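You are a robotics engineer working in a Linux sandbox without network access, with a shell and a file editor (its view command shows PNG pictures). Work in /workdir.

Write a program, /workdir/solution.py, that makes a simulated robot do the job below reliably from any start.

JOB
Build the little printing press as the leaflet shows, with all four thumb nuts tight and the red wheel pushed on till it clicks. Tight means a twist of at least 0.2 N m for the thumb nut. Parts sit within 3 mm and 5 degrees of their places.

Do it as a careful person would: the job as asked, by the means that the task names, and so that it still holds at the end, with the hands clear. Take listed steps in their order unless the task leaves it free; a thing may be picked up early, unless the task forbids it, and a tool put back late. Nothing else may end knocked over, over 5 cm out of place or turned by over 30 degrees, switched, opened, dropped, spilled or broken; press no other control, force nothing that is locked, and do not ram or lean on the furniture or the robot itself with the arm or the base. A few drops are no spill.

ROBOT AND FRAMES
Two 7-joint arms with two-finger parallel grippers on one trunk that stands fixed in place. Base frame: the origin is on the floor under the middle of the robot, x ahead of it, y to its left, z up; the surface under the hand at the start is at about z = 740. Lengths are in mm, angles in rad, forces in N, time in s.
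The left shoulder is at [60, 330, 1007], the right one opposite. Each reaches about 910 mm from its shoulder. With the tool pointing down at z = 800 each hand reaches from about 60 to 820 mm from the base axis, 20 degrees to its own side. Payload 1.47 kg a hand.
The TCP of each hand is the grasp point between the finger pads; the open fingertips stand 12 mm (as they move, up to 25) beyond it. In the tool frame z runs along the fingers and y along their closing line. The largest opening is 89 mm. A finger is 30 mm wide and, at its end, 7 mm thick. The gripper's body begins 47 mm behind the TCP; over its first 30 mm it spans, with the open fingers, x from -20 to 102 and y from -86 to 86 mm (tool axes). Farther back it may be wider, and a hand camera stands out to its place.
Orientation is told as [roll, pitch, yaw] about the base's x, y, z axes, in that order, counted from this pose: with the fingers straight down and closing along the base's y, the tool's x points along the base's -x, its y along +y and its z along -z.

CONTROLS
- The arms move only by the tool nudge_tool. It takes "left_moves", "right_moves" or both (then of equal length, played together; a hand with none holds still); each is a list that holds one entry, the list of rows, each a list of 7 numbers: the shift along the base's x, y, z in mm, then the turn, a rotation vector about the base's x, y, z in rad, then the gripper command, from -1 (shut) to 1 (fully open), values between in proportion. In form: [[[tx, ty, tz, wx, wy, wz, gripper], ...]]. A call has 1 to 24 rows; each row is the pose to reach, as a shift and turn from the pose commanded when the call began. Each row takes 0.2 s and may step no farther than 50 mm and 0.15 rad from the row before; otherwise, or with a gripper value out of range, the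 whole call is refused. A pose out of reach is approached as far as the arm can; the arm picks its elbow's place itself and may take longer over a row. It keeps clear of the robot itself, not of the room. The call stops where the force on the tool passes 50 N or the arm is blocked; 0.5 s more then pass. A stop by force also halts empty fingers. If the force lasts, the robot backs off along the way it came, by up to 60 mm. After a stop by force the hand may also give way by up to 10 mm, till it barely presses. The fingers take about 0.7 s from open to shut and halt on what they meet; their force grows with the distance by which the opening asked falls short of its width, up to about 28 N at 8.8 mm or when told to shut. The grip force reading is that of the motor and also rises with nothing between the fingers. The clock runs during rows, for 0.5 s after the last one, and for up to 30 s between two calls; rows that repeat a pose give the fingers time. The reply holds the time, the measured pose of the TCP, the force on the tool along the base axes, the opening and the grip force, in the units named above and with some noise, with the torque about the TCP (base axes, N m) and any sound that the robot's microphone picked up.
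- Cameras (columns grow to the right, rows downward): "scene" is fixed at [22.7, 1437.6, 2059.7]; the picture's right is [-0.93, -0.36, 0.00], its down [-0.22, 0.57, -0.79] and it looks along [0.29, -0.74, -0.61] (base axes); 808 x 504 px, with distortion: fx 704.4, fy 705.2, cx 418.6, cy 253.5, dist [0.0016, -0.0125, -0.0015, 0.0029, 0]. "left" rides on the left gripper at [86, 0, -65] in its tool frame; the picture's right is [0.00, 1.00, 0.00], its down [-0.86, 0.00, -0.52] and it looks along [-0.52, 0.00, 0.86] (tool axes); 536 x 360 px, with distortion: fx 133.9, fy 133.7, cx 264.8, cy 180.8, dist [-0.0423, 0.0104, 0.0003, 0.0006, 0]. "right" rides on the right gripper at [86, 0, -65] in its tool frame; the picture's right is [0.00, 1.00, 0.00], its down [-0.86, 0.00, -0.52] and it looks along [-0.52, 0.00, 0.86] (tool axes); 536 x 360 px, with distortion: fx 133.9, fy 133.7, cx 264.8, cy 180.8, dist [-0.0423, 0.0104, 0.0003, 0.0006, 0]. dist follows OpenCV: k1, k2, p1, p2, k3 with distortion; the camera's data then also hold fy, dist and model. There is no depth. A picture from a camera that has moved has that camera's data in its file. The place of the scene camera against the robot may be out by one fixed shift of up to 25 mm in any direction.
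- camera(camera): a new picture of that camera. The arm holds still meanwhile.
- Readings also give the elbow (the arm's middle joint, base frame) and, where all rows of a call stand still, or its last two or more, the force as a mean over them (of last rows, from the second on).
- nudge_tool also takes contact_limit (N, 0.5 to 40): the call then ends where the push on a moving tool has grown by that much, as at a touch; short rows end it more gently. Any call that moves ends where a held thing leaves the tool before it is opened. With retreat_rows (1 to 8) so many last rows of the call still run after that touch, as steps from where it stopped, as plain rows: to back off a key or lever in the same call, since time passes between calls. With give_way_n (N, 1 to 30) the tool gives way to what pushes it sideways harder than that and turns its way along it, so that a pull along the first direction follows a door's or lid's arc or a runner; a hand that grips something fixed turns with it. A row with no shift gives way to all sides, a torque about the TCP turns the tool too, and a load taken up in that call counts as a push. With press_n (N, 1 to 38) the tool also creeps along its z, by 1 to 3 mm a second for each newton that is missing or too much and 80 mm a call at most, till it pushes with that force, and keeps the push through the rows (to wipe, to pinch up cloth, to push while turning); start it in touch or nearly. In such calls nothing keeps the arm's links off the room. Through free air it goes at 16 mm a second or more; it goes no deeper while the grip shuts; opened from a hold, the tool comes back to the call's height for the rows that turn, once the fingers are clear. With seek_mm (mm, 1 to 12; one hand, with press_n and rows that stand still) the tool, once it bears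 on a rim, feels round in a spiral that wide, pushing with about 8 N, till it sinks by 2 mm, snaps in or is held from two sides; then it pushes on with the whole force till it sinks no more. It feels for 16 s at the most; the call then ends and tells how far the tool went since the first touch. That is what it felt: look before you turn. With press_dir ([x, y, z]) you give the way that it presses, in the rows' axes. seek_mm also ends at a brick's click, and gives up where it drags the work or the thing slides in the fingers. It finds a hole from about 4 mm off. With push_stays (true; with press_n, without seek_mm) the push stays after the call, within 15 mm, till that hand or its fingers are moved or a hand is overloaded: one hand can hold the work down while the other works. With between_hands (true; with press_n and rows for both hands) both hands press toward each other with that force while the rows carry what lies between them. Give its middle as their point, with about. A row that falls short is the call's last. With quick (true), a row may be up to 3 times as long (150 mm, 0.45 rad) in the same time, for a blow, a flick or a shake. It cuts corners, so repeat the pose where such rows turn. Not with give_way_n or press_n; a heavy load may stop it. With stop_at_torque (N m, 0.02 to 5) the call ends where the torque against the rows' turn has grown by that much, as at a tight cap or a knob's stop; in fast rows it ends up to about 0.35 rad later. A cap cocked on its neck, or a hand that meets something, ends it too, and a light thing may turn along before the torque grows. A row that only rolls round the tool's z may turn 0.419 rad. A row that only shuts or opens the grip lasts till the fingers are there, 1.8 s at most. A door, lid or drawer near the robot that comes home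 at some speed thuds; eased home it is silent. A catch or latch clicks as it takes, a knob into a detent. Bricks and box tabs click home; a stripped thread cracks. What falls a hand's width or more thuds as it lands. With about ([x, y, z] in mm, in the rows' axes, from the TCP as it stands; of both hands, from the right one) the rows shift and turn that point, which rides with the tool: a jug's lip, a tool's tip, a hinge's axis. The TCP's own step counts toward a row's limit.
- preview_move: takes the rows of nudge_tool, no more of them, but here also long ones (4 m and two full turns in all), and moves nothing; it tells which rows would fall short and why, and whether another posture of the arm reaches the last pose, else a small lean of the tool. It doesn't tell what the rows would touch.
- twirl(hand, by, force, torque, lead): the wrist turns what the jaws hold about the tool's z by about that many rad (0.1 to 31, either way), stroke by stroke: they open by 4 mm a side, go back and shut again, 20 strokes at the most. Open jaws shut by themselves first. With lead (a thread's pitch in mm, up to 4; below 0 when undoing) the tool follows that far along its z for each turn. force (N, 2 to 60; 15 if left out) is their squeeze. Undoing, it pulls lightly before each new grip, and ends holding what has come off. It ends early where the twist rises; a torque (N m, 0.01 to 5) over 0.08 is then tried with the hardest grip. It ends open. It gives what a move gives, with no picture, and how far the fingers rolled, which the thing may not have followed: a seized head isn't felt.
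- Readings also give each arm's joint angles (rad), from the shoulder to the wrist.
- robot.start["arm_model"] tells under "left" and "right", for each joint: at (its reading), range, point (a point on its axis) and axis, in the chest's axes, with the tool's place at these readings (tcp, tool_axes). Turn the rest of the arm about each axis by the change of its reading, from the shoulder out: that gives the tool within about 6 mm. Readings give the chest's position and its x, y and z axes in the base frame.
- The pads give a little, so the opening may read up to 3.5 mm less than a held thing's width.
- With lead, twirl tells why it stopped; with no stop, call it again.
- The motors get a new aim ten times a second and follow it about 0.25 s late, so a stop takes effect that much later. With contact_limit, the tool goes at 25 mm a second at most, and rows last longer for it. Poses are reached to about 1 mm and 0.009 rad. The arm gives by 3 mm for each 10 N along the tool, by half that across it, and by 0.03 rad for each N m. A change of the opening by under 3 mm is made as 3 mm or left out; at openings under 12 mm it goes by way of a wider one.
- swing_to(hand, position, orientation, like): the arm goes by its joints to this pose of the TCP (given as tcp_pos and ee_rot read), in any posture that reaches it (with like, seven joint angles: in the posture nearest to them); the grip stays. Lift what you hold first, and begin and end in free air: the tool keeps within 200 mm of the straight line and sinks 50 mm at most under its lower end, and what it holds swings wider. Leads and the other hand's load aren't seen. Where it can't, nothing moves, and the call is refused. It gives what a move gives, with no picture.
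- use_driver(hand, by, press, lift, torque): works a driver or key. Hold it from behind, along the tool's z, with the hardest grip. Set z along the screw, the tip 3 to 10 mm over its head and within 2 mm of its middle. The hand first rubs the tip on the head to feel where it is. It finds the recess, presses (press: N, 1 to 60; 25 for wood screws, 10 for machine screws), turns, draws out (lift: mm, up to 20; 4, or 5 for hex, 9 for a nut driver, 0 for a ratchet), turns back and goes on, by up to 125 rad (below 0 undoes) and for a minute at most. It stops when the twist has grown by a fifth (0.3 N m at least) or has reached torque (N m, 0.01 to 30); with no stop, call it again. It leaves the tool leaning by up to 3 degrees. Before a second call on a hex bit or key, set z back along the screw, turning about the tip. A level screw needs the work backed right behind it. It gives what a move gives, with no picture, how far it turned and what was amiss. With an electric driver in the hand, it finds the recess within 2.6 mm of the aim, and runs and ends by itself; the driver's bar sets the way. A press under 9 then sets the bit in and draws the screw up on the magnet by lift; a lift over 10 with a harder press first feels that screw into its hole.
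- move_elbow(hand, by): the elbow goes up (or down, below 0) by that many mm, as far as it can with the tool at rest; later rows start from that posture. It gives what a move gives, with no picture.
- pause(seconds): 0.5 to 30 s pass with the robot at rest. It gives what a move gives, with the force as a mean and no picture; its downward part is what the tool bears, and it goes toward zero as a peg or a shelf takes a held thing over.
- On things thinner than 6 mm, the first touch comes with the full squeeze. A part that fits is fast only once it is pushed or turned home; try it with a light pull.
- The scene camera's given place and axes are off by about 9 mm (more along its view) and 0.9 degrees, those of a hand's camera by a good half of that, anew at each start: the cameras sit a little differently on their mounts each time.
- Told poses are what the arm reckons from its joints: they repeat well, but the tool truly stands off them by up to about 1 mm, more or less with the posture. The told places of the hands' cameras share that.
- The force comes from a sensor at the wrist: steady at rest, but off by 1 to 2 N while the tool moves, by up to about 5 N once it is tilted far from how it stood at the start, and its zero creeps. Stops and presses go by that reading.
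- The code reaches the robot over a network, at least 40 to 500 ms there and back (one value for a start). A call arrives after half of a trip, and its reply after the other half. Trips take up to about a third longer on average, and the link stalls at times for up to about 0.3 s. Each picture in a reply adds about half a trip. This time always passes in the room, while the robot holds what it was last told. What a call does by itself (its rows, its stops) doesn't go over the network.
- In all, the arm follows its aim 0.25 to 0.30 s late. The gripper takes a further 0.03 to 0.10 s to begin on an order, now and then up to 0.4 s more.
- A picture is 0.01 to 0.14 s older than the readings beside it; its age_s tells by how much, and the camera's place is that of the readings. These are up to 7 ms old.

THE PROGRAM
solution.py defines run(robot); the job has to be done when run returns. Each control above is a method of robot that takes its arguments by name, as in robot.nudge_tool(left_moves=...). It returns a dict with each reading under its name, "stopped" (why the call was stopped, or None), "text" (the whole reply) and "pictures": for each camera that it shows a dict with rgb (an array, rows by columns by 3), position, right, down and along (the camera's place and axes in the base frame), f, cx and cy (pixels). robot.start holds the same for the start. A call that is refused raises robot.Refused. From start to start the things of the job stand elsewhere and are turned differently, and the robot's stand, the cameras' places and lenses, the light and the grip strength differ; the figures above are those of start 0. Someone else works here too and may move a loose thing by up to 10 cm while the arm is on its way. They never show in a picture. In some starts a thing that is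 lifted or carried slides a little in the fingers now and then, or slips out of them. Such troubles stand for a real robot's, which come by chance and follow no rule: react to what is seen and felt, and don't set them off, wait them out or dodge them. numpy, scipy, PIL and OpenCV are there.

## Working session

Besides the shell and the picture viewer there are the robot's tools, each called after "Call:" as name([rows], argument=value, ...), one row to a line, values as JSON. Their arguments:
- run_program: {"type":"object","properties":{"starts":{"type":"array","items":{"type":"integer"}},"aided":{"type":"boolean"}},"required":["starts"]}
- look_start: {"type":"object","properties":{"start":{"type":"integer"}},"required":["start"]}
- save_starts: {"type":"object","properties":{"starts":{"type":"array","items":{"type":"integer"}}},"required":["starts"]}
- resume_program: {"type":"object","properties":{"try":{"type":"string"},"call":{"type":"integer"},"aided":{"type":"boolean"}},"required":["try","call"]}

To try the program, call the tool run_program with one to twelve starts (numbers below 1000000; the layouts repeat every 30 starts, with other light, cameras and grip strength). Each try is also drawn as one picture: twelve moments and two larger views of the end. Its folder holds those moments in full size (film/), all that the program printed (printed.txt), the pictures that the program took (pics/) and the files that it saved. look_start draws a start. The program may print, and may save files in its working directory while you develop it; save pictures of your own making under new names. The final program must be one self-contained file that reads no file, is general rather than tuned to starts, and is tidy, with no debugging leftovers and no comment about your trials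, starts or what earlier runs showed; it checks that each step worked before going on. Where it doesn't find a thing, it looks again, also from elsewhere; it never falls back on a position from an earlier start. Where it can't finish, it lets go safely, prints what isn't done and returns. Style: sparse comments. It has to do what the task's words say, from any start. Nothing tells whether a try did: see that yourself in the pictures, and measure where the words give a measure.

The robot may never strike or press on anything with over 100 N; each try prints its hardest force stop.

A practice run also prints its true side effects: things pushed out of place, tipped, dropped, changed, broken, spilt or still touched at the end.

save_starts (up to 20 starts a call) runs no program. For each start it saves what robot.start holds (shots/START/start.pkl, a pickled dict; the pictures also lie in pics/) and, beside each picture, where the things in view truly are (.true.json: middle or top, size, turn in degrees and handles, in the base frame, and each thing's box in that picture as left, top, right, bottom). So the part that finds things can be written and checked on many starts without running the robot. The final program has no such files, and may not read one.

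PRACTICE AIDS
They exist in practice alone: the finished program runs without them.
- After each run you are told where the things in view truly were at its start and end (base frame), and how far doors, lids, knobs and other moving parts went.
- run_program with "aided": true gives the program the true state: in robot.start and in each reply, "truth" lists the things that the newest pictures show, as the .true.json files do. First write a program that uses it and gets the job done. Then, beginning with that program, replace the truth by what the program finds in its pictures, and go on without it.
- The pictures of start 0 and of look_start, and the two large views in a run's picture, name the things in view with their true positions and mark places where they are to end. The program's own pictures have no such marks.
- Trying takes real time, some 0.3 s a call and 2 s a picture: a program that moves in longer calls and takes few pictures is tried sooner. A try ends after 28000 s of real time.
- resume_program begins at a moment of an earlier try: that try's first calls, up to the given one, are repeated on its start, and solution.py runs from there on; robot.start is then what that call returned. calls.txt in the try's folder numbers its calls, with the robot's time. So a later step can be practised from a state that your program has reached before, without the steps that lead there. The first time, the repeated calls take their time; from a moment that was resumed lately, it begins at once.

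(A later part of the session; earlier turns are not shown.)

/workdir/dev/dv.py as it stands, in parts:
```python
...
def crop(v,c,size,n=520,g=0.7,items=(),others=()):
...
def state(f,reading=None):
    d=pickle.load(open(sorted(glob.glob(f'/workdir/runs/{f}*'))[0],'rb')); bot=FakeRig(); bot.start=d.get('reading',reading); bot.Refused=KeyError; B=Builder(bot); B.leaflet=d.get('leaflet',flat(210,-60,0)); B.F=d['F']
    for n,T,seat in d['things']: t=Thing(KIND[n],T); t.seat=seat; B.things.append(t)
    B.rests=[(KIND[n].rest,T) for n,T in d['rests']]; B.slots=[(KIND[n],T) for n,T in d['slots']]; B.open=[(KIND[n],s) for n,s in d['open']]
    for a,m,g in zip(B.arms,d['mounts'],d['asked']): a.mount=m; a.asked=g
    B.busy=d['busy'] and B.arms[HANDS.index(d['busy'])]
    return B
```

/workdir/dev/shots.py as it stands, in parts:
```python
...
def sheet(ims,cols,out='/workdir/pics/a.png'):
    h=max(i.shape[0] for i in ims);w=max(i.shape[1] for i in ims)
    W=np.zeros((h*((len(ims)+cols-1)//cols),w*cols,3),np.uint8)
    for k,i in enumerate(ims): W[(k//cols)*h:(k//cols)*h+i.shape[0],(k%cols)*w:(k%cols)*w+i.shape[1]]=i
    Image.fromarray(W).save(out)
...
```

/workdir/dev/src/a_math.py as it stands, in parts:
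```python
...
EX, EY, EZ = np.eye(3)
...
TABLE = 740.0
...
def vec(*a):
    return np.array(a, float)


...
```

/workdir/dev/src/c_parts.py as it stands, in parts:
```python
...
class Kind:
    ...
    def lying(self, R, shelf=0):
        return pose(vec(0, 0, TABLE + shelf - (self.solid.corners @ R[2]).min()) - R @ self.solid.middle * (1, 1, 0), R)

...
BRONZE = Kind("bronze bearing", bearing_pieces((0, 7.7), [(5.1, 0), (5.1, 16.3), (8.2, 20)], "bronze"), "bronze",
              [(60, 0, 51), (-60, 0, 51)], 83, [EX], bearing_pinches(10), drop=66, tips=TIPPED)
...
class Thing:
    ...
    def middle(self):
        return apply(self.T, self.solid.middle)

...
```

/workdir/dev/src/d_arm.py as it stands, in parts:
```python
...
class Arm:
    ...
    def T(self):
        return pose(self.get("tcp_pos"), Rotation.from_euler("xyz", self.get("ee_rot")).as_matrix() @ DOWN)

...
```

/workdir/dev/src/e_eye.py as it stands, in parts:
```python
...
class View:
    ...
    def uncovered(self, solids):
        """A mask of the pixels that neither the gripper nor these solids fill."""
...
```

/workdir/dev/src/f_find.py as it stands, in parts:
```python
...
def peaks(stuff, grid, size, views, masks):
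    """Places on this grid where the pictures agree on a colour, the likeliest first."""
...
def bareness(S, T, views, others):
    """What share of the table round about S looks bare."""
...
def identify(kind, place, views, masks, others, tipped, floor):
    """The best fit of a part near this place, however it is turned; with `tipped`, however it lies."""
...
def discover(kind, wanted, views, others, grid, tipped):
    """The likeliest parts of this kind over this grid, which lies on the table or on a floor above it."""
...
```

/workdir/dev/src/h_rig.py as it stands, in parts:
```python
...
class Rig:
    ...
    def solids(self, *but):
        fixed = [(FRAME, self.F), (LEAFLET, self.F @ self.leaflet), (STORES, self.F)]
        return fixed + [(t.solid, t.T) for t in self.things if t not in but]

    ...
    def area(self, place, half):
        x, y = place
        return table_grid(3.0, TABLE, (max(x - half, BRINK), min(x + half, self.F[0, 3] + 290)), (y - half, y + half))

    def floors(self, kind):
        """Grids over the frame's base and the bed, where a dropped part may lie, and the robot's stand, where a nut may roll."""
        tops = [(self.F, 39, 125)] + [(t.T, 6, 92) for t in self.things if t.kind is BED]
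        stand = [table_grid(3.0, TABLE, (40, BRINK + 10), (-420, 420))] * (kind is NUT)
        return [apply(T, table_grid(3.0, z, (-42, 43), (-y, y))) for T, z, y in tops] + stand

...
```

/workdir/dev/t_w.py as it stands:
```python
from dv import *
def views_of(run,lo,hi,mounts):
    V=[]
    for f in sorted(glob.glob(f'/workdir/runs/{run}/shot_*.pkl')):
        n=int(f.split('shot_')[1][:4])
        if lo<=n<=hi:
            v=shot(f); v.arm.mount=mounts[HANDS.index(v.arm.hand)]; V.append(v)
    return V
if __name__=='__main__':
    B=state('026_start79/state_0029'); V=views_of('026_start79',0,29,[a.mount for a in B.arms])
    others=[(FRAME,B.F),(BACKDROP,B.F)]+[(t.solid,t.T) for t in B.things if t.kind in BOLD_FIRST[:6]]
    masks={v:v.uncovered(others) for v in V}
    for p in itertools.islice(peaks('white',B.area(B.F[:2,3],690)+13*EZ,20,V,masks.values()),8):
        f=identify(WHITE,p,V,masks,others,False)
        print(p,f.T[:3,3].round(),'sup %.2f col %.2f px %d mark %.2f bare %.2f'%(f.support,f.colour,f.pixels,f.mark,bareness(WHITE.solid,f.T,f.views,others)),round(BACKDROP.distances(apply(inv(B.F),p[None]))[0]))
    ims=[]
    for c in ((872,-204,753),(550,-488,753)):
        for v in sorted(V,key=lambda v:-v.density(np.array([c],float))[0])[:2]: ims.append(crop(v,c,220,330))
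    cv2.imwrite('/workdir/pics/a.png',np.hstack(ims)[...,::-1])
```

```bash
cd /workdir/dev; cat src/i_job.py | tail -n +341
```

```text
        for stroke in (length * unit(way) for way in ways for length in (40, 28) if length <= np.linalg.norm(way) + 9):
            swept = [(S, shifted(M, -share * stroke)) for S, M in obstacles for share in (0, 0.35, 0.7, 1)]
            for T in self.rake_poses(thing, stroke):
                targets = {arm: Stop(arm, sources[0].thing, T, swept, 40) for arm in {source.arm for source in sources}}
                for arm, target in targets.items():
                    target.cost[arm.stretch(shifted(target.tools, stroke)) > REACH] = np.inf
                plan = best_plan([(source, targets[source.arm]) for source in sources], 60)
                if plan:
                    return plan, stroke
        return None, None

    def rake(self, thing):
        """Pushes a part along, with a guide roller for a stick, till the fingers can get at it."""
        sources = self.sources([t for t in self.loose(GUIDE) if t is not thing])
        for source in sources:
            source.cost[GUIDE.penalties[source.grasps] < ROUGH] = np.inf
        plan, stroke = self.plan_rake(thing, sources)
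        if plan is None:
            return False
        arm, stick, source = plan.arm, plan.thing, plan.source
        source.cost[source.grasps != plan.grasp] = np.inf
        self.take(plan)
        for _ in range(10):
            self.travel(arm, shifted(plan.goal, 40 * EZ) @ inv(stick.hold))
            self.sight_load(arm, self.look(arm))
            tool = plan.goal @ inv(stick.hold)
            if apart(tool, plan.goal @ plan.hold)[1] > 0.15:
                raise Trouble("the roller has swung in the fingers")
            arm.line(shifted(tool, 38 * EZ))
            if arm.creep(tool) < 3:
                arm.creep(shifted(tool, stroke), limit=6)
                thing.T = shifted(thing.T, 0.6 * (arm.T - tool)[:3, 3] * (1, 1, 0))
            clear = shifted(arm.T, -0.3 * (arm.T - tool)[:3, 3] * (1, 1, 0))
            arm.line(clear, shifted(clear, 40 * EZ), pace=0.3, hold=2)
            view = self.view_of(thing, arm, arm.T)
            stick.T = arm.T @ stick.hold
            self.sight_loose(thing, view, 30, 84)
            stick.T = stick.origin
            if graspable(self.arms, thing, self.obstacles(thing)):
                break
            plan, stroke = self.plan_rake(thing, [source])
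            if plan is None:
                break
        self.put_back(arm)
        return True

    def plan_drag(self, thing):
        """A plan to slide a part along the table, and its stroke: the one that ends in the most room, if the hand can."""
        obstacles, options = self.obstacles(thing), []
        outward = unit((thing.middle - self.F[:3, 3]) * (1, 1, 0))

        def room(stroke):
            return clearance([(thing.solid, shifted(thing.T, stroke))], obstacles, 60, 0)

        def remote(stroke):
            return max(720, min(np.linalg.norm((thing.middle + stroke - arm.shoulder)[:2]) for arm in self.arms))

        here = room(0 * EX) if thing.floor < TABLE + 30 else np.inf
        for way, length in itertools.product(map(level, range(0, 360, 15)), (40, 80)):
            rooms = [room(way * d) for d in range(20, length + 1, 20)]
            gain = rooms[-1] - here + length * (0.2 * way @ outward - 0.1 * way[0] - 0.03)
            if here < 45 and min(rooms) > min(here, 2) - 1 and gain > 1 and thing.middle[0] + length * way[0] > 310 \
                    and remote(way * length) < remote(0 * EX) + 5:
                options.append((gain, way * length))
        roomy = [stroke for _, stroke in sorted(options, key=lambda option: -option[0])]
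        for stroke in itertools.chain(roomy, itertools.islice(self.ways_out(thing), 8)):
            part, goal = lump(thing, unit(stroke)), shifted(thing.T, stroke)
            plan = best_plan([(Stop(arm, part, part.T, obstacles), Stop(arm, part, goal, obstacles, 20)) for arm in self.arms], 60)
            if plan:
                return plan, stroke
        return None, None

    def drag(self, thing):
        """Slides a part that can't be gripped properly into the open."""
        plan, stroke = self.plan_drag(thing)
        if plan is None:
            return False
        arm, kind, tool, gap = plan.arm, plan.thing.kind, thing.T @ plan.hold, plan.gap * (plan.width > 0)
        self.travel(arm, over(kind, tool, HOVER), gap)
        if arm.creep(over(kind, tool, 30), tool, limit=6) < 4:
            arm.jaws(0)
            arm.creep(shifted(tool, stroke + EZ), limit=10)
            thing.T = shifted(thing.T, (arm.T - tool)[:3, 3] * (1, 1, 0))
            arm.jaws(gap)
        arm.shunned.append(tool)
        arm.line(tool_pose(arm.raised(stance(over(kind, arm.T, 30)), 0)), pace=0.2, contact_limit=15)
        self.forget(thing)
        self.follow_up()
        return True

    def make_room(self, thing):
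        """Moves a loose part away that keeps the fingers from this one."""
        gaps = {t: t.solid.distances(apply(inv(t.T), thing.middle[None]))[0] for t in self.things if t.seat is None}
        near = [t for t in sorted(gaps, key=gaps.get) if t is not thing and gaps[t] < 80 + thing.solid.radius]
        for k, other in enumerate(near):
            if graspable(self.arms, thing, self.obstacles(thing, *near[:k + 1])) and self.shift([other]):
                return True
        return False

    def behind(self, thing):
        x, y, _ = apply(inv(self.F), thing.middle)
        return 72 < x < 200 and abs(y) < 125

    def free(self, parts):
        """Does something to get one of these parts within reach; False if nothing can be done."""
        return any(map(self.make_room, parts)) or any(map(self.rake, filter(self.behind, parts))) \
            or any(map(self.drag, parts)) or any(map(self.rake, itertools.filterfalse(self.behind, parts)))

    def shut_in(self, thing):
        """Whether the press, as it grows, will keep the hand from a small part."""
        built = [(kind.solid, self.seat_pose(kind, seat)) for kind, seat in self.open if KINDS.index(kind) <= KINDS.index(thing.kind)]
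        return self.behind(thing) or not graspable(self.arms, thing, self.obstacles(*self.things) + built)

    def clear_site(self):
        """Fetches small parts from behind and beside the frame, while there is still room for the hand."""
        looks = 2
        for _ in range(16):
            parts = [t for t in self.things if not t.kind.rest and self.shut_in(t)]
            parts.sort(key=lambda t: -abs(t.middle[1] - self.F[1, 3]))
            if self.shift(parts) or self.free(parts):
                continue
            if not (parts and looks):
                return
            looks -= 1
            for thing in parts:
                self.forget(thing)
            self.follow_up()

    def mount(self, kind, seat):
        """Brings a part of this kind to this seat."""
        for _ in range(5):
            if not self.loose(kind):
                self.search([kind])
            parts = self.loose(kind)
            if not parts:
                raise Stuck(f"no {kind.name} was found")
            upright = [t for t in parts if kind is not NUT or t.T[2, 2] > 0.9]
            plan, targets = self.plan_mount(self.sources(upright or parts), seat)
            if plan and (upright or not self.shift(parts, targets)):
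                self.take(plan)
                self.set_in(plan, seat)
                self.dead_ends.clear()
                return plan.thing
            if not plan:
                self.dead_ends += [t.T for t in parts]
                if not (self.shift(parts, targets) or self.free(parts)):
                    break
        for thing in self.loose(kind):
            self.forget(thing, True)
        raise Trouble(f"no {kind.name} can be taken")

    def overlook(self, point):
        """A picture of a point of the press from above."""
        x, y, _ = point
        for arm in sorted(self.arms, key=lambda a: abs(y - a.shoulder[1]) - 200 * (a is self.busy)):
            for view in self.tour(arm, [(x - 50, y, 935, 0, 0, 0.6 * arm.side), (x, y, 935, 0, -0.2, 1.57 * arm.side)]):
                return view
        raise Trouble("the press can't be looked at")

    def gauge(self, thing, view, shifts, sigma):
        """How far a part is off its seat, how well its outline is met there, and how well its colour."""
        seen = self.sight_frame(view) @ inv(self.F)
        others = [(S, seen @ T) for S, T in self.solids(thing)]
        fits = [settle(thing.solid, shifted(seen @ thing.T, d), [view], sigma, (4, 3, 2, 1.5), others) for d in shifts]
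        T, support, _ = max(fits, key=lambda fit: fit[1] + 0.08 * (fit is fits[0]))
        return (T - seen @ thing.T)[:3, 3], support, likeness(thing.solid, T, [view], others)[0]

    def confirm(self, thing):
        """Checks that a part is in its seat, or on the way in if it still has to be pushed."""
        kind, view = thing.kind, self.look(self.busy)
        slack = 0 if kind.knob is None else kind.drop
        for last in (False, True):
            if last or likeness(thing.solid, thing.T, [view], self.solids(thing))[1] > 150:
                shifts = [kind.way * h for h in range(0, slack + 13, 6)]
                off, support, colour = self.gauge(thing, view, shifts, [1, 1, 1, 0.02, 0.02, 0.02] + 2 * np.r_[abs(kind.way), 0, 0, 0])
                present = support + 0.1 * colour > 0.2
                if present and off @ kind.way < slack + 5:
                    return
            view = None if last else self.overlook(thing.middle)
        thing.T, thing.seat = shifted(thing.T, off), None
        if not present:
            self.forget(thing)
        raise Trouble(f"the {kind.name} is not in its seat")

    # ------------------------------------------------------------ nuts and bed

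    def plan_stroke(self, nut):
        """The arm and the tool poses for the longest turn of this nut, as upright as may be."""
        obstacles, options = self.obstacles(nut), []
        home = self.seat_pose(NUT, nut.seat)[:3, 3]
        for lean in (0, 0.14, -0.14, 0.28, -0.28, 0.42, -0.42):
            R = rot(EY * lean) @ DOWN
            hold = pose(EZ * (3.5 + 12 * abs(lean)) - R[:, 2] * fingertip(24.8), R)
            tools = np.array([flat(*home, -a) @ hold for a in np.arange(45) * STEP])
            free = np.array([clearance([(gripper(32)[0], T)], obstacles, 3) > 1 for T in tools])
            for arm in self.arms:
                inward = np.sum(tools[:, :2, 0] * unit(arm.shoulder[:2] - tools[:, :2, 3]), 1)
                good = np.tile(free & (arm.stretch(tools) < REACH - 4) & (inward < 0.8), 2)
                for k in np.nonzero(good[:45])[0]:
                    run = np.arange(k, k + np.argmin(np.r_[good[k:k + 19], False])) % 45
                    cost = 8 * abs(lean) - len(run) + inward[run].max() + 2 * (arm is not self.busy) + 8 * arm.aversion(tools[k:k + 1])[0]
                    options.append((cost, arm, tools[run]))
            if lean <= 0 and options and min(option[0] for option in options) < 8 * abs(lean) - 17.5:
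                break
        for _, arm, tools in sorted(options, key=lambda option: option[0])[:30]:
            if len(tools) > 5 and arm.reaches([shifted(tools[0], 28 * EZ), *tools], obstacles):
                heights = np.arange(len(tools))[::-1] * PITCH / 45
                return arm, [shifted(T, (nut.T[:3, 3] - home) * (1, 1, 0) + h * EZ) for T, h in zip(tools, heights)]
        raise Stuck("a thumb nut is out of reach")

    def tighten(self, nut):
        """Runs the nut down its stud, stroke by stroke, and on till it takes a firm twist."""
        arm, stroke = self.plan_stroke(nut)
        axis, turned_by, twists = nut.T[:3, 3], 0.0, []

        def twisted():
            return arm.get("ft_torque")[2] + np.cross(arm.T[:3, 3] - axis, arm.force)[2] / 1000

        def leave():
            arm.jaws(33)
            arm.line(shifted(arm.T, 30 * EZ), hold=2)

        self.travel(arm, shifted(stroke[0], 28 * EZ), 33)
        if arm.creep(stroke[0], limit=6) > 2.5:
            arm.shunned.append(stroke[0])
            leave()
            raise Trouble("the fingers don't get down to the thumb nut")
        idle = twisted()
        arm.jaws(0)
        while turned_by < 11 * 2 * np.pi and abs(arm.gap - 24.3) < 2.5:
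            if not arm.send(stroke[1:], sprung=True, stop_at_torque=0.12):
                for _ in range(min(12, int(apart(arm.aim, stroke[-1])[1] / 0.05))):
                    arm.send([nudged(arm.aim, vec(0, 0, 0, 0, 0, -0.05), apply(inv(arm.aim), axis))] * 3, sprung=True)
                    twists.append(twisted() - idle)
                    if twists[-1] > 0.3 or sum(t > 0.23 for t in twists) > 9:
                        leave()
                        nut.T = shifted(nut.T, -EZ * NUT.short)
                        return
            angle = apart(arm.aim, stroke[0])[1]
            back = stroke[min(int(angle / STEP), len(stroke) - 1)::-1] + stroke[:1] * 2
            arm.send([arm.aim] + back, [33] * len(back) + [0], sprung=True)
            turned_by += angle
        # A nut that has not taken the thread comes off with a light pull.
        if arm.gap > 20 and arm.creep(shifted(arm.T, 22 * EZ), limit=6) < 4:
            nut.hold, nut.width, nut.seat, arm.load = inv(stroke[0]) @ nut.T, arm.gap, None, nut
        else:
            leave()
        raise Trouble("the thumb nut does not get tight")

    def slide(self, thing, by, limit):
        """Pinches a seated part and slides it along, at most till it bears on something."""
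        plan = best_plan([(source, source) for source in self.sources([thing])])
        if plan is None:
            raise Trouble(f"the {thing.kind.name} can't be got at")
        arm = plan.arm
        self.take(plan, 0)
        start = arm.T
        for _ in range(4):
            left = by + 0.3 * EZ - (arm.T - start)[:3, 3]
            if left @ unit(by) < 0.4:
                break
            if not arm.line(shifted(arm.T, left), pace=0.025, hold=2, contact_limit=limit):
                arm.send([shifted(arm.T, -0.5 * unit(by))] * 3)
                break
        thing.T = shifted(thing.T, (arm.T - start)[:3, 3] * (1, 1, 0))
        self.let_go(arm)

    def centre_bed(self):
        """Rolls the bed to the middle of the press, if it has run off."""
        bed = self.seated(BED, 0)
        for _ in range(4):
            shifts = [EY * d for d in (0, 7, -7, 14, -14, 21, -21, 28, -28)]
            off, _, _ = self.gauge(bed, self.overlook(bed.middle + 30 * EX), shifts, [0.5, 6, 0.5, 0.003, 0.003, 0.003])
            bed.T = shifted(bed.T, EY * off[1])
            back = EY * (self.F - bed.T)[1, 3]
            if abs(back[1]) < 1.5:
                return
            self.slide(bed, back, 20)
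        raise Trouble("the bed does not stay in the middle")

    # ------------------------------------------------------------ the whole job

    def persist(self, step, *arguments):
        """Tries a step till it works."""
        for _ in range(20):
            try:
                self.recover()
                return step(*arguments)
            except Trouble as trouble:
                reason = str(trouble)
        raise Stuck(reason)

    def seated(self, kind, seat):
        return next((t for t in self.things if t.kind is kind and t.seat == seat), None)

    def fit(self, kind, seat):
        if kind is WHITE and not self.seated(kind, seat):
            # The top roller has to stand aside for the bearing to pass.
            self.slide(self.seated(TOP, 0), -7 * np.sign(kind.seats[seat][0]) * self.F[:3, 0], 10)
        thing = self.seated(kind, seat) or self.mount(kind, seat)
        self.confirm(thing)
        if kind is BED:
            self.centre_bed()
        elif kind is NUT:
            self.tighten(thing)
        elif kind.knob is not None:
            self.push_home(thing)

    def finish(self):
        """Centres the bed, which the wheel may have moved, and makes sure that the wheel has stayed on."""
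        self.centre_bed()
        if not self.clicked:
            self.fit(WHEEL, 0)
            self.centre_bed()

    def build(self):
        self.persist(self.survey)
        self.persist(self.search, KINDS)
        self.persist(self.clear_site)
        while self.open:
            self.persist(self.fit, *self.open[0])
            self.open.pop(0)
        self.persist(self.finish)


def run(robot):
    builder = Builder(robot)
    try:
        builder.build()
    except Exception as reason:
        print(f"Not finished: {reason}.")
        print("Not done:", ", ".join(f"{kind.name} {seat + 1}" for kind, seat in builder.open) or "the last check of bed and wheel")
    try:
        builder.persist(builder.park)
    except Stuck:
        print("The hands could not be cleared away.")
```

```bash
cd /workdir/dev; export OMP_NUM_THREADS=1 OPENBLAS_NUM_THREADS=1; cat > t_b1.py <<'E'
from t_w import *
B=state('042_start1137/state_0077'); mounts=[a.mount for a in B.arms]
ims=[]
for lo,hi in ((37,41),(43,47),(49,53),(105,109)):
    V=views_of('042_start1137',lo,hi,mounts)
    others=B.solids()
    floor=B.floors(BRONZE)[0]
    masks={v:v.uncovered([(S,T) for S,T in others if BRONZE.stuff in S.stuff]) for v in V}
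    h=BRONZE.lying(np.eye(3),BRONZE.shelf)[2,3]+BRONZE.solid.middle[2]-TABLE
    print(lo,hi,[p.round() for p in itertools.islice(peaks('bronze',floor+EZ*h,20,V,masks.values()),8)])
    for p in [vec(640,-146,789)]:
        f=identify(BRONZE,p,V,masks,others,True,39)
        print('  ',f.T[:3,3].round(),f.T[:3,2].round(2),'sup %.2f col %.2f px %d mark %.2f bare %.2f'%(f.support,f.colour,f.pixels,f.mark,bareness(BRONZE.solid,f.T,f.views,others)))
    print('  disc',[(f.T[:3,3].round(),round(f.mark,2),round(f.pixels)) for f in discover(BRONZE,1,V,others,floor,True)])
    print('  table',[(f.T[:3,3].round(),round(f.mark,2),round(f.pixels)) for f in discover(BRONZE,1,V,others,B.area(vec(639,-146),300),True)])
    for v in V: ims.append(crop(v,(640,-146,789),200,330))
sheet(ims,6,'/workdir/pics/a.png')
E
python t_b1.py
```

```text
37 41 [array([608., -84., 789.]), array([ 650., -144.,  789.]), array([ 623., -153.,  789.])]
   [ 640. -157.  789.] [-0.04  1.    0.  ] sup 0.45 col 1.08 px 839 mark 0.11 bare 1.00
  disc [(array([ 640., -157.,  789.]), np.float64(0.11), 840)]
  table [(array([ 778., -438.,  740.]), np.float64(0.11), 49)]
43 47 [array([ 626., -144.,  789.]), array([ 653., -147.,  789.]), array([608., -90., 789.])]
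   [ 640. -156.  788.] [-0.06  1.   -0.  ] sup 0.54 col 1.79 px 209 mark 0.34 bare 1.00
  disc [(array([ 640., -156.,  788.]), 0.34, 210)]
  table [(array([758., -28., 755.]), np.float64(0.14), 46)]
49 53 [array([608., -84., 789.]), array([ 635., -159.,  789.]), array([ 692., -156.,  789.])]
   [ 641. -157.  788.] [-0.07  1.   -0.  ] sup 0.46 col 1.52 px 612 mark 0.21 bare 1.00
  disc [(array([ 641., -157.,  788.]), np.float64(0.21), 613)]
  table [(array([535., -93., 740.]), 0.45, 211)]
105 109 [array([608., -84., 789.]), array([ 635., -159.,  789.]), array([ 692., -156.,  789.])]
   [ 640. -157.  788.] [-0.07  1.   -0.  ] sup 0.42 col 1.57 px 621 mark 0.18 bare 1.00
  disc [(array([ 640., -157.,  788.]), np.float64(0.19), 622)]
  table [(array([ 715., -362.,  750.]), np.float64(0.14), 52)]
```

View /workdir/pics/a.png

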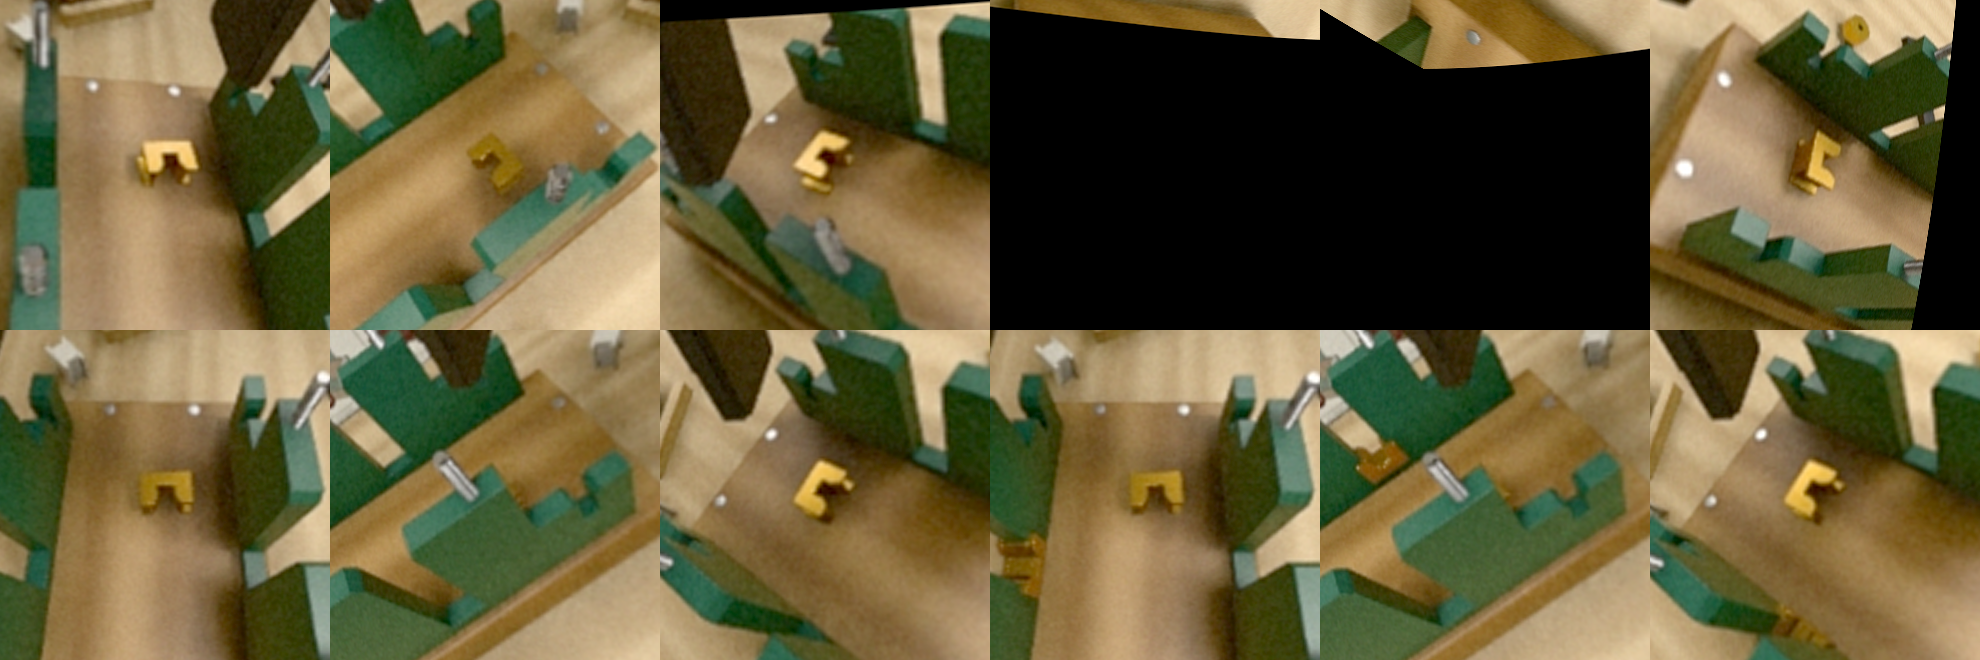

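```bash
cd /workdir/dev; export OMP_NUM_THREADS=1 OPENBLAS_NUM_THREADS=1; cat xlog.py | head -80; ls ../runs/04[012]*/shot_*search_near* | wc -l; ls ../runs/03[4-9]*/shot_*search_near* | wc -l; cat t_fl.py
```

```text
import pickle, time, traceback
np.set_printoptions(suppress=True,linewidth=200,precision=2)
NAMES={'bronze bearing':'bronze bearing','drive roller':'drive roller','orange guide roller':'guide roller','brown press bed':'bed','dark top roller':'top roller','white bearing':'white bearing','black bridge':'bridge','thumb nut':'thumb nut','red hand wheel':'wheel'}
LOGF=open('log.txt','a'); X=dict(calls=0,rig=None,depth=0,tag='')
def log(*a):
    r=X['rig']; print(f"{X['calls']:4d} {r.reading['time_s'] if r else 0:6.0f} "+'  '*X['depth']+' '.join(str(x) for x in a),file=LOGF,flush=True)
def dd(A,B): return np.r_[A[:3,3]-B[:3,3],np.degrees(rotvec(A[:3,:3]@B[:3,:3].T))].round(1)
def true_err(thing,T=None):
    c=[t for t in X['rig'].reading.get('truth',[]) if NAMES.get(t['name'])==thing.kind.name]
    if not c: return ''
    T=thing.T if T is None else T
    P=apply(T,thing.solid.corners); m=(P.min(0)+P.max(0))/2 if thing.kind is not DRIVE else apply(T,thing.solid.middle)
    t=min(c,key=lambda t:np.linalg.norm(t['centre']-m)); return f"truth-est {(t['centre']-m).round(1)}"
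def show(a):
    if isinstance(a,Thing): return f"{a.kind.name}@{a.middle.round()}"
    if isinstance(a,Kind): return a.name
    if isinstance(a,Arm): return a.hand
    if isinstance(a,np.ndarray) and a.shape==(2,): return str(a.round())
    if isinstance(a,Plan):
        lean=lambda T:np.degrees(stance(T)[3:]).round()
        return f"<{a.arm.hand} {show(a.thing)} w{a.width} gap{a.gap:.0f} d{a.drop:.0f} {lean(a.thing.T@a.turn@a.hold)}->{lean(a.goal@a.hold)}>"
    if isinstance(a,(int,float,str)): return str(round(a,2) if isinstance(a,float) else a)
    return ''
def wrapm(cls,name,after=None,quiet=False):
    f=getattr(cls,name)
    def g(self,*a,**k):
        if name=='search' and not any(map(self.missing,a[0])): return True
        if not quiet: log(name,*filter(None,map(show,a))); X['depth']+=1
        old=X['tag']; X['tag']=name if not quiet else old
        try:
            r=f(self,*a,**k)
            if after: after(self,r,*a)
            return r
        except (Trouble,Stuck) as e:
            if not getattr(e,'told',0): log('!!',type(e).__name__,e); e.told=1
            raise
        finally:
            X['tag']=old
            if not quiet: X['depth']-=1
    setattr(cls,name,g)
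_call=Rig.call
def call(self,name,**k):
    X['rig']=self; X['calls']+=1
    r=_call(self,name,**k)
    st=r.get('stopped')
    if st and not('contact_limit' in k or 'stop_at_torque' in k) or 'out of reach' in r['text'] or r.get('heard'):
        log('..',name,'stop=',st,'heard=',r.get('heard'),'REACH' if 'out of reach' in r['text'] else '',[(a.hand,a.T[:3,3].round(),a.force.round()) for a in self.arms if a is self.busy])
    if name=='swing_to': log('swing',k['hand'])
    if X['tag']=='tighten' and name=='nudge_tool' and self.busy:
        a=self.busy; n=min((t for t in self.things if t.kind is NUT),key=lambda t:np.linalg.norm(t.middle-a.T[:3,3]))
        X.setdefault('tw',[]).append(('S' if st else 's' if 'stop_at_torque' in k else '')+'%.2f'%(a.get('ft_torque')[2]+np.cross(a.T[:3,3]-n.T[:3,3],a.force)[2]/1000))
    return r
Rig.call=call
_look=Rig.look
def look(self,arm):
    v=_look(self,arm); d=dict(self.reading); d.update(mount=arm.mount,leaflet=self.leaflet,F=self.F,things=[(t.kind.name,t.T,t.seat) for t in self.things],load=(arm.load.kind.name,arm.load.hold,arm.load.width) if arm.load else None)
    d['index']=self.loose(arm.load.kind).index(arm.load) if arm.load and arm.load.seat is None else 0
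    d['pictures']={arm.hand:d['pictures'][arm.hand]}
    pickle.dump(d,open(f"shot_{X['calls']:04d}_{arm.hand}_{X['tag']}.pkl",'wb')); return v
Rig.look=look
def save_state(self):
    pickle.dump(dict(reading={k:v for k,v in self.reading.items() if k!='pictures'},F=self.F,leaflet=self.leaflet,mounts=[a.mount for a in self.arms],asked=[a.asked for a in self.arms],busy=self.busy and self.busy.hand,things=[(t.kind.name,t.T,t.seat) for t in self.things],rests=[([k.name for k in KINDS if k.rest is S][0],T) for S,T in self.rests],slots=[(k.name,T) for k,T in self.slots],open=[(k.name,s) for k,s in self.open],model=self.robot.start['arm_model'] if 'arm_model' in self.robot.start else None),open(f"state_{X['calls']:04d}.pkl",'wb'))
_persist=Builder.persist
def persist(self,step,*a):
    if self.F is not None and not any(arm.load for arm in self.arms): save_state(self)
    return _persist(self,step,*a)
Builder.persist=persist
wrapm(Rig,'survey',lambda s,r:log('F',s.F[:3,3],round(np.degrees(heading(s.F)),2),s.leaflet[:2,3],len(s.things),'things',[k.name for k in KINDS if len(s.loose(k))<len(k.seats)]))
wrapm(Rig,'search',lambda s,r,*a:log('searched',r)); wrapm(Rig,'forget')
def lie(t): return round(float(np.degrees(np.arccos(np.clip(t.T[2,2],-1,1)))))
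wrapm(Rig,'search_near',lambda s,r,p:log('near',p.round(),[f"{show(t)} lie{lie(t)} {true_err(t)}" for t in s.things if t.seat is None and np.linalg.norm(t.middle[:2]-p)<120],'missing',[k.name for k in KINDS if s.missing(k)]))
wrapm(Builder,'slide',lambda s,r,t,*a:log('slid',dd(t.T,s.F)[:3],true_err(t))); wrapm(Builder,'rake'); wrapm(Builder,'drag'); wrapm(Builder,'plan_drag',lambda s,r,t:log('drag plan',r[0] and show(r[0]),r[1]),True); wrapm(Builder,'put_back'); wrapm(Builder,'confirm',None,True); wrapm(Builder,'make_room')
wrapm(Builder,'mount'); wrapm(Builder,'shift'); wrapm(Builder,'set_down'); wrapm(Builder,'set_in'); wrapm(Builder,'centre_bed',lambda s,r:log('bed',dd(s.seated(BED,0).T,s.seat_pose(BED,0)),true_err(s.seated(BED,0))))
wrapm(Builder,'take',lambda s,r,p,*a:log('held gap',p.arm.gap,true_err(p.thing)))
wrapm(Builder,'push_home',lambda s,r,t:log('pushed'))
wrapm(Builder,'tighten',lambda s,r,t:log('tight',*X.pop('tw')))
wrapm(Builder,'plan_stroke',lambda s,r,t:log('stroke',r[0].hand,len(r[1]),np.degrees(stance(r[1][0])[3:]).round()),True)
wrapm(Builder,'plan_push',lambda s,r,t,*p:log('push',r[0].hand,np.degrees(stance(r[1])[3:]).round()),True)
wrapm(Builder,'gauge',lambda s,r,t,*a:log('gauge',r[0].round(1),round(r[1],2),np.round(r[2],1),true_err(t)),True)
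wrapm(Builder,'recover',None,True)
213
288
from t_w import *
import itertools
def groups(run):
    fs=sorted(glob.glob(f'/workdir/runs/{run}/shot_*_search_near.pkl')); ns=[int(f.split('shot_')[1][:4]) for f in fs]; G=[]
    for f,n in zip(fs,ns):
        if G and len(G[-1])<3 and n-G[-1][-1][1]<6: G[-1].append((f,n))
        else: G.append([(f,n)])
    return [g for g in G if len(g)==3]
for run in sorted(r.split('/')[-1] for a in sys.argv[1:] for r in glob.glob(f'/workdir/runs/{a}*')):
    for g in groups(run)[:8]:
        B,a,v=scene(g[0][0][len('/workdir/runs/'):]); V=[shot(f) for f,n in g]
        if np.linalg.norm(v.tool[:2,3]-B.F[:2,3])>260: continue
        out=[]; t0=time.time()
        for kind in (BRONZE,WHITE,BRIDGE,NUT,GUIDE):
            for z in (39,88)[:1+bool(B.seated(BED,0))]:
                for f in discover(kind,1,V,B.solids(),apply(B.F,table_grid(3.0,z,(-72,72),(-125,125))),True):
                    out.append(f'{kind.name[:6]} z{z} {apply(f.T,kind.solid.middle).round()} m{f.mark:.2f} s{f.support:.2f} c{f.colour:.1f} px{f.pixels:.0f}')
        print(run,g[0][1],round(time.time()-t0),out,flush=True)
```

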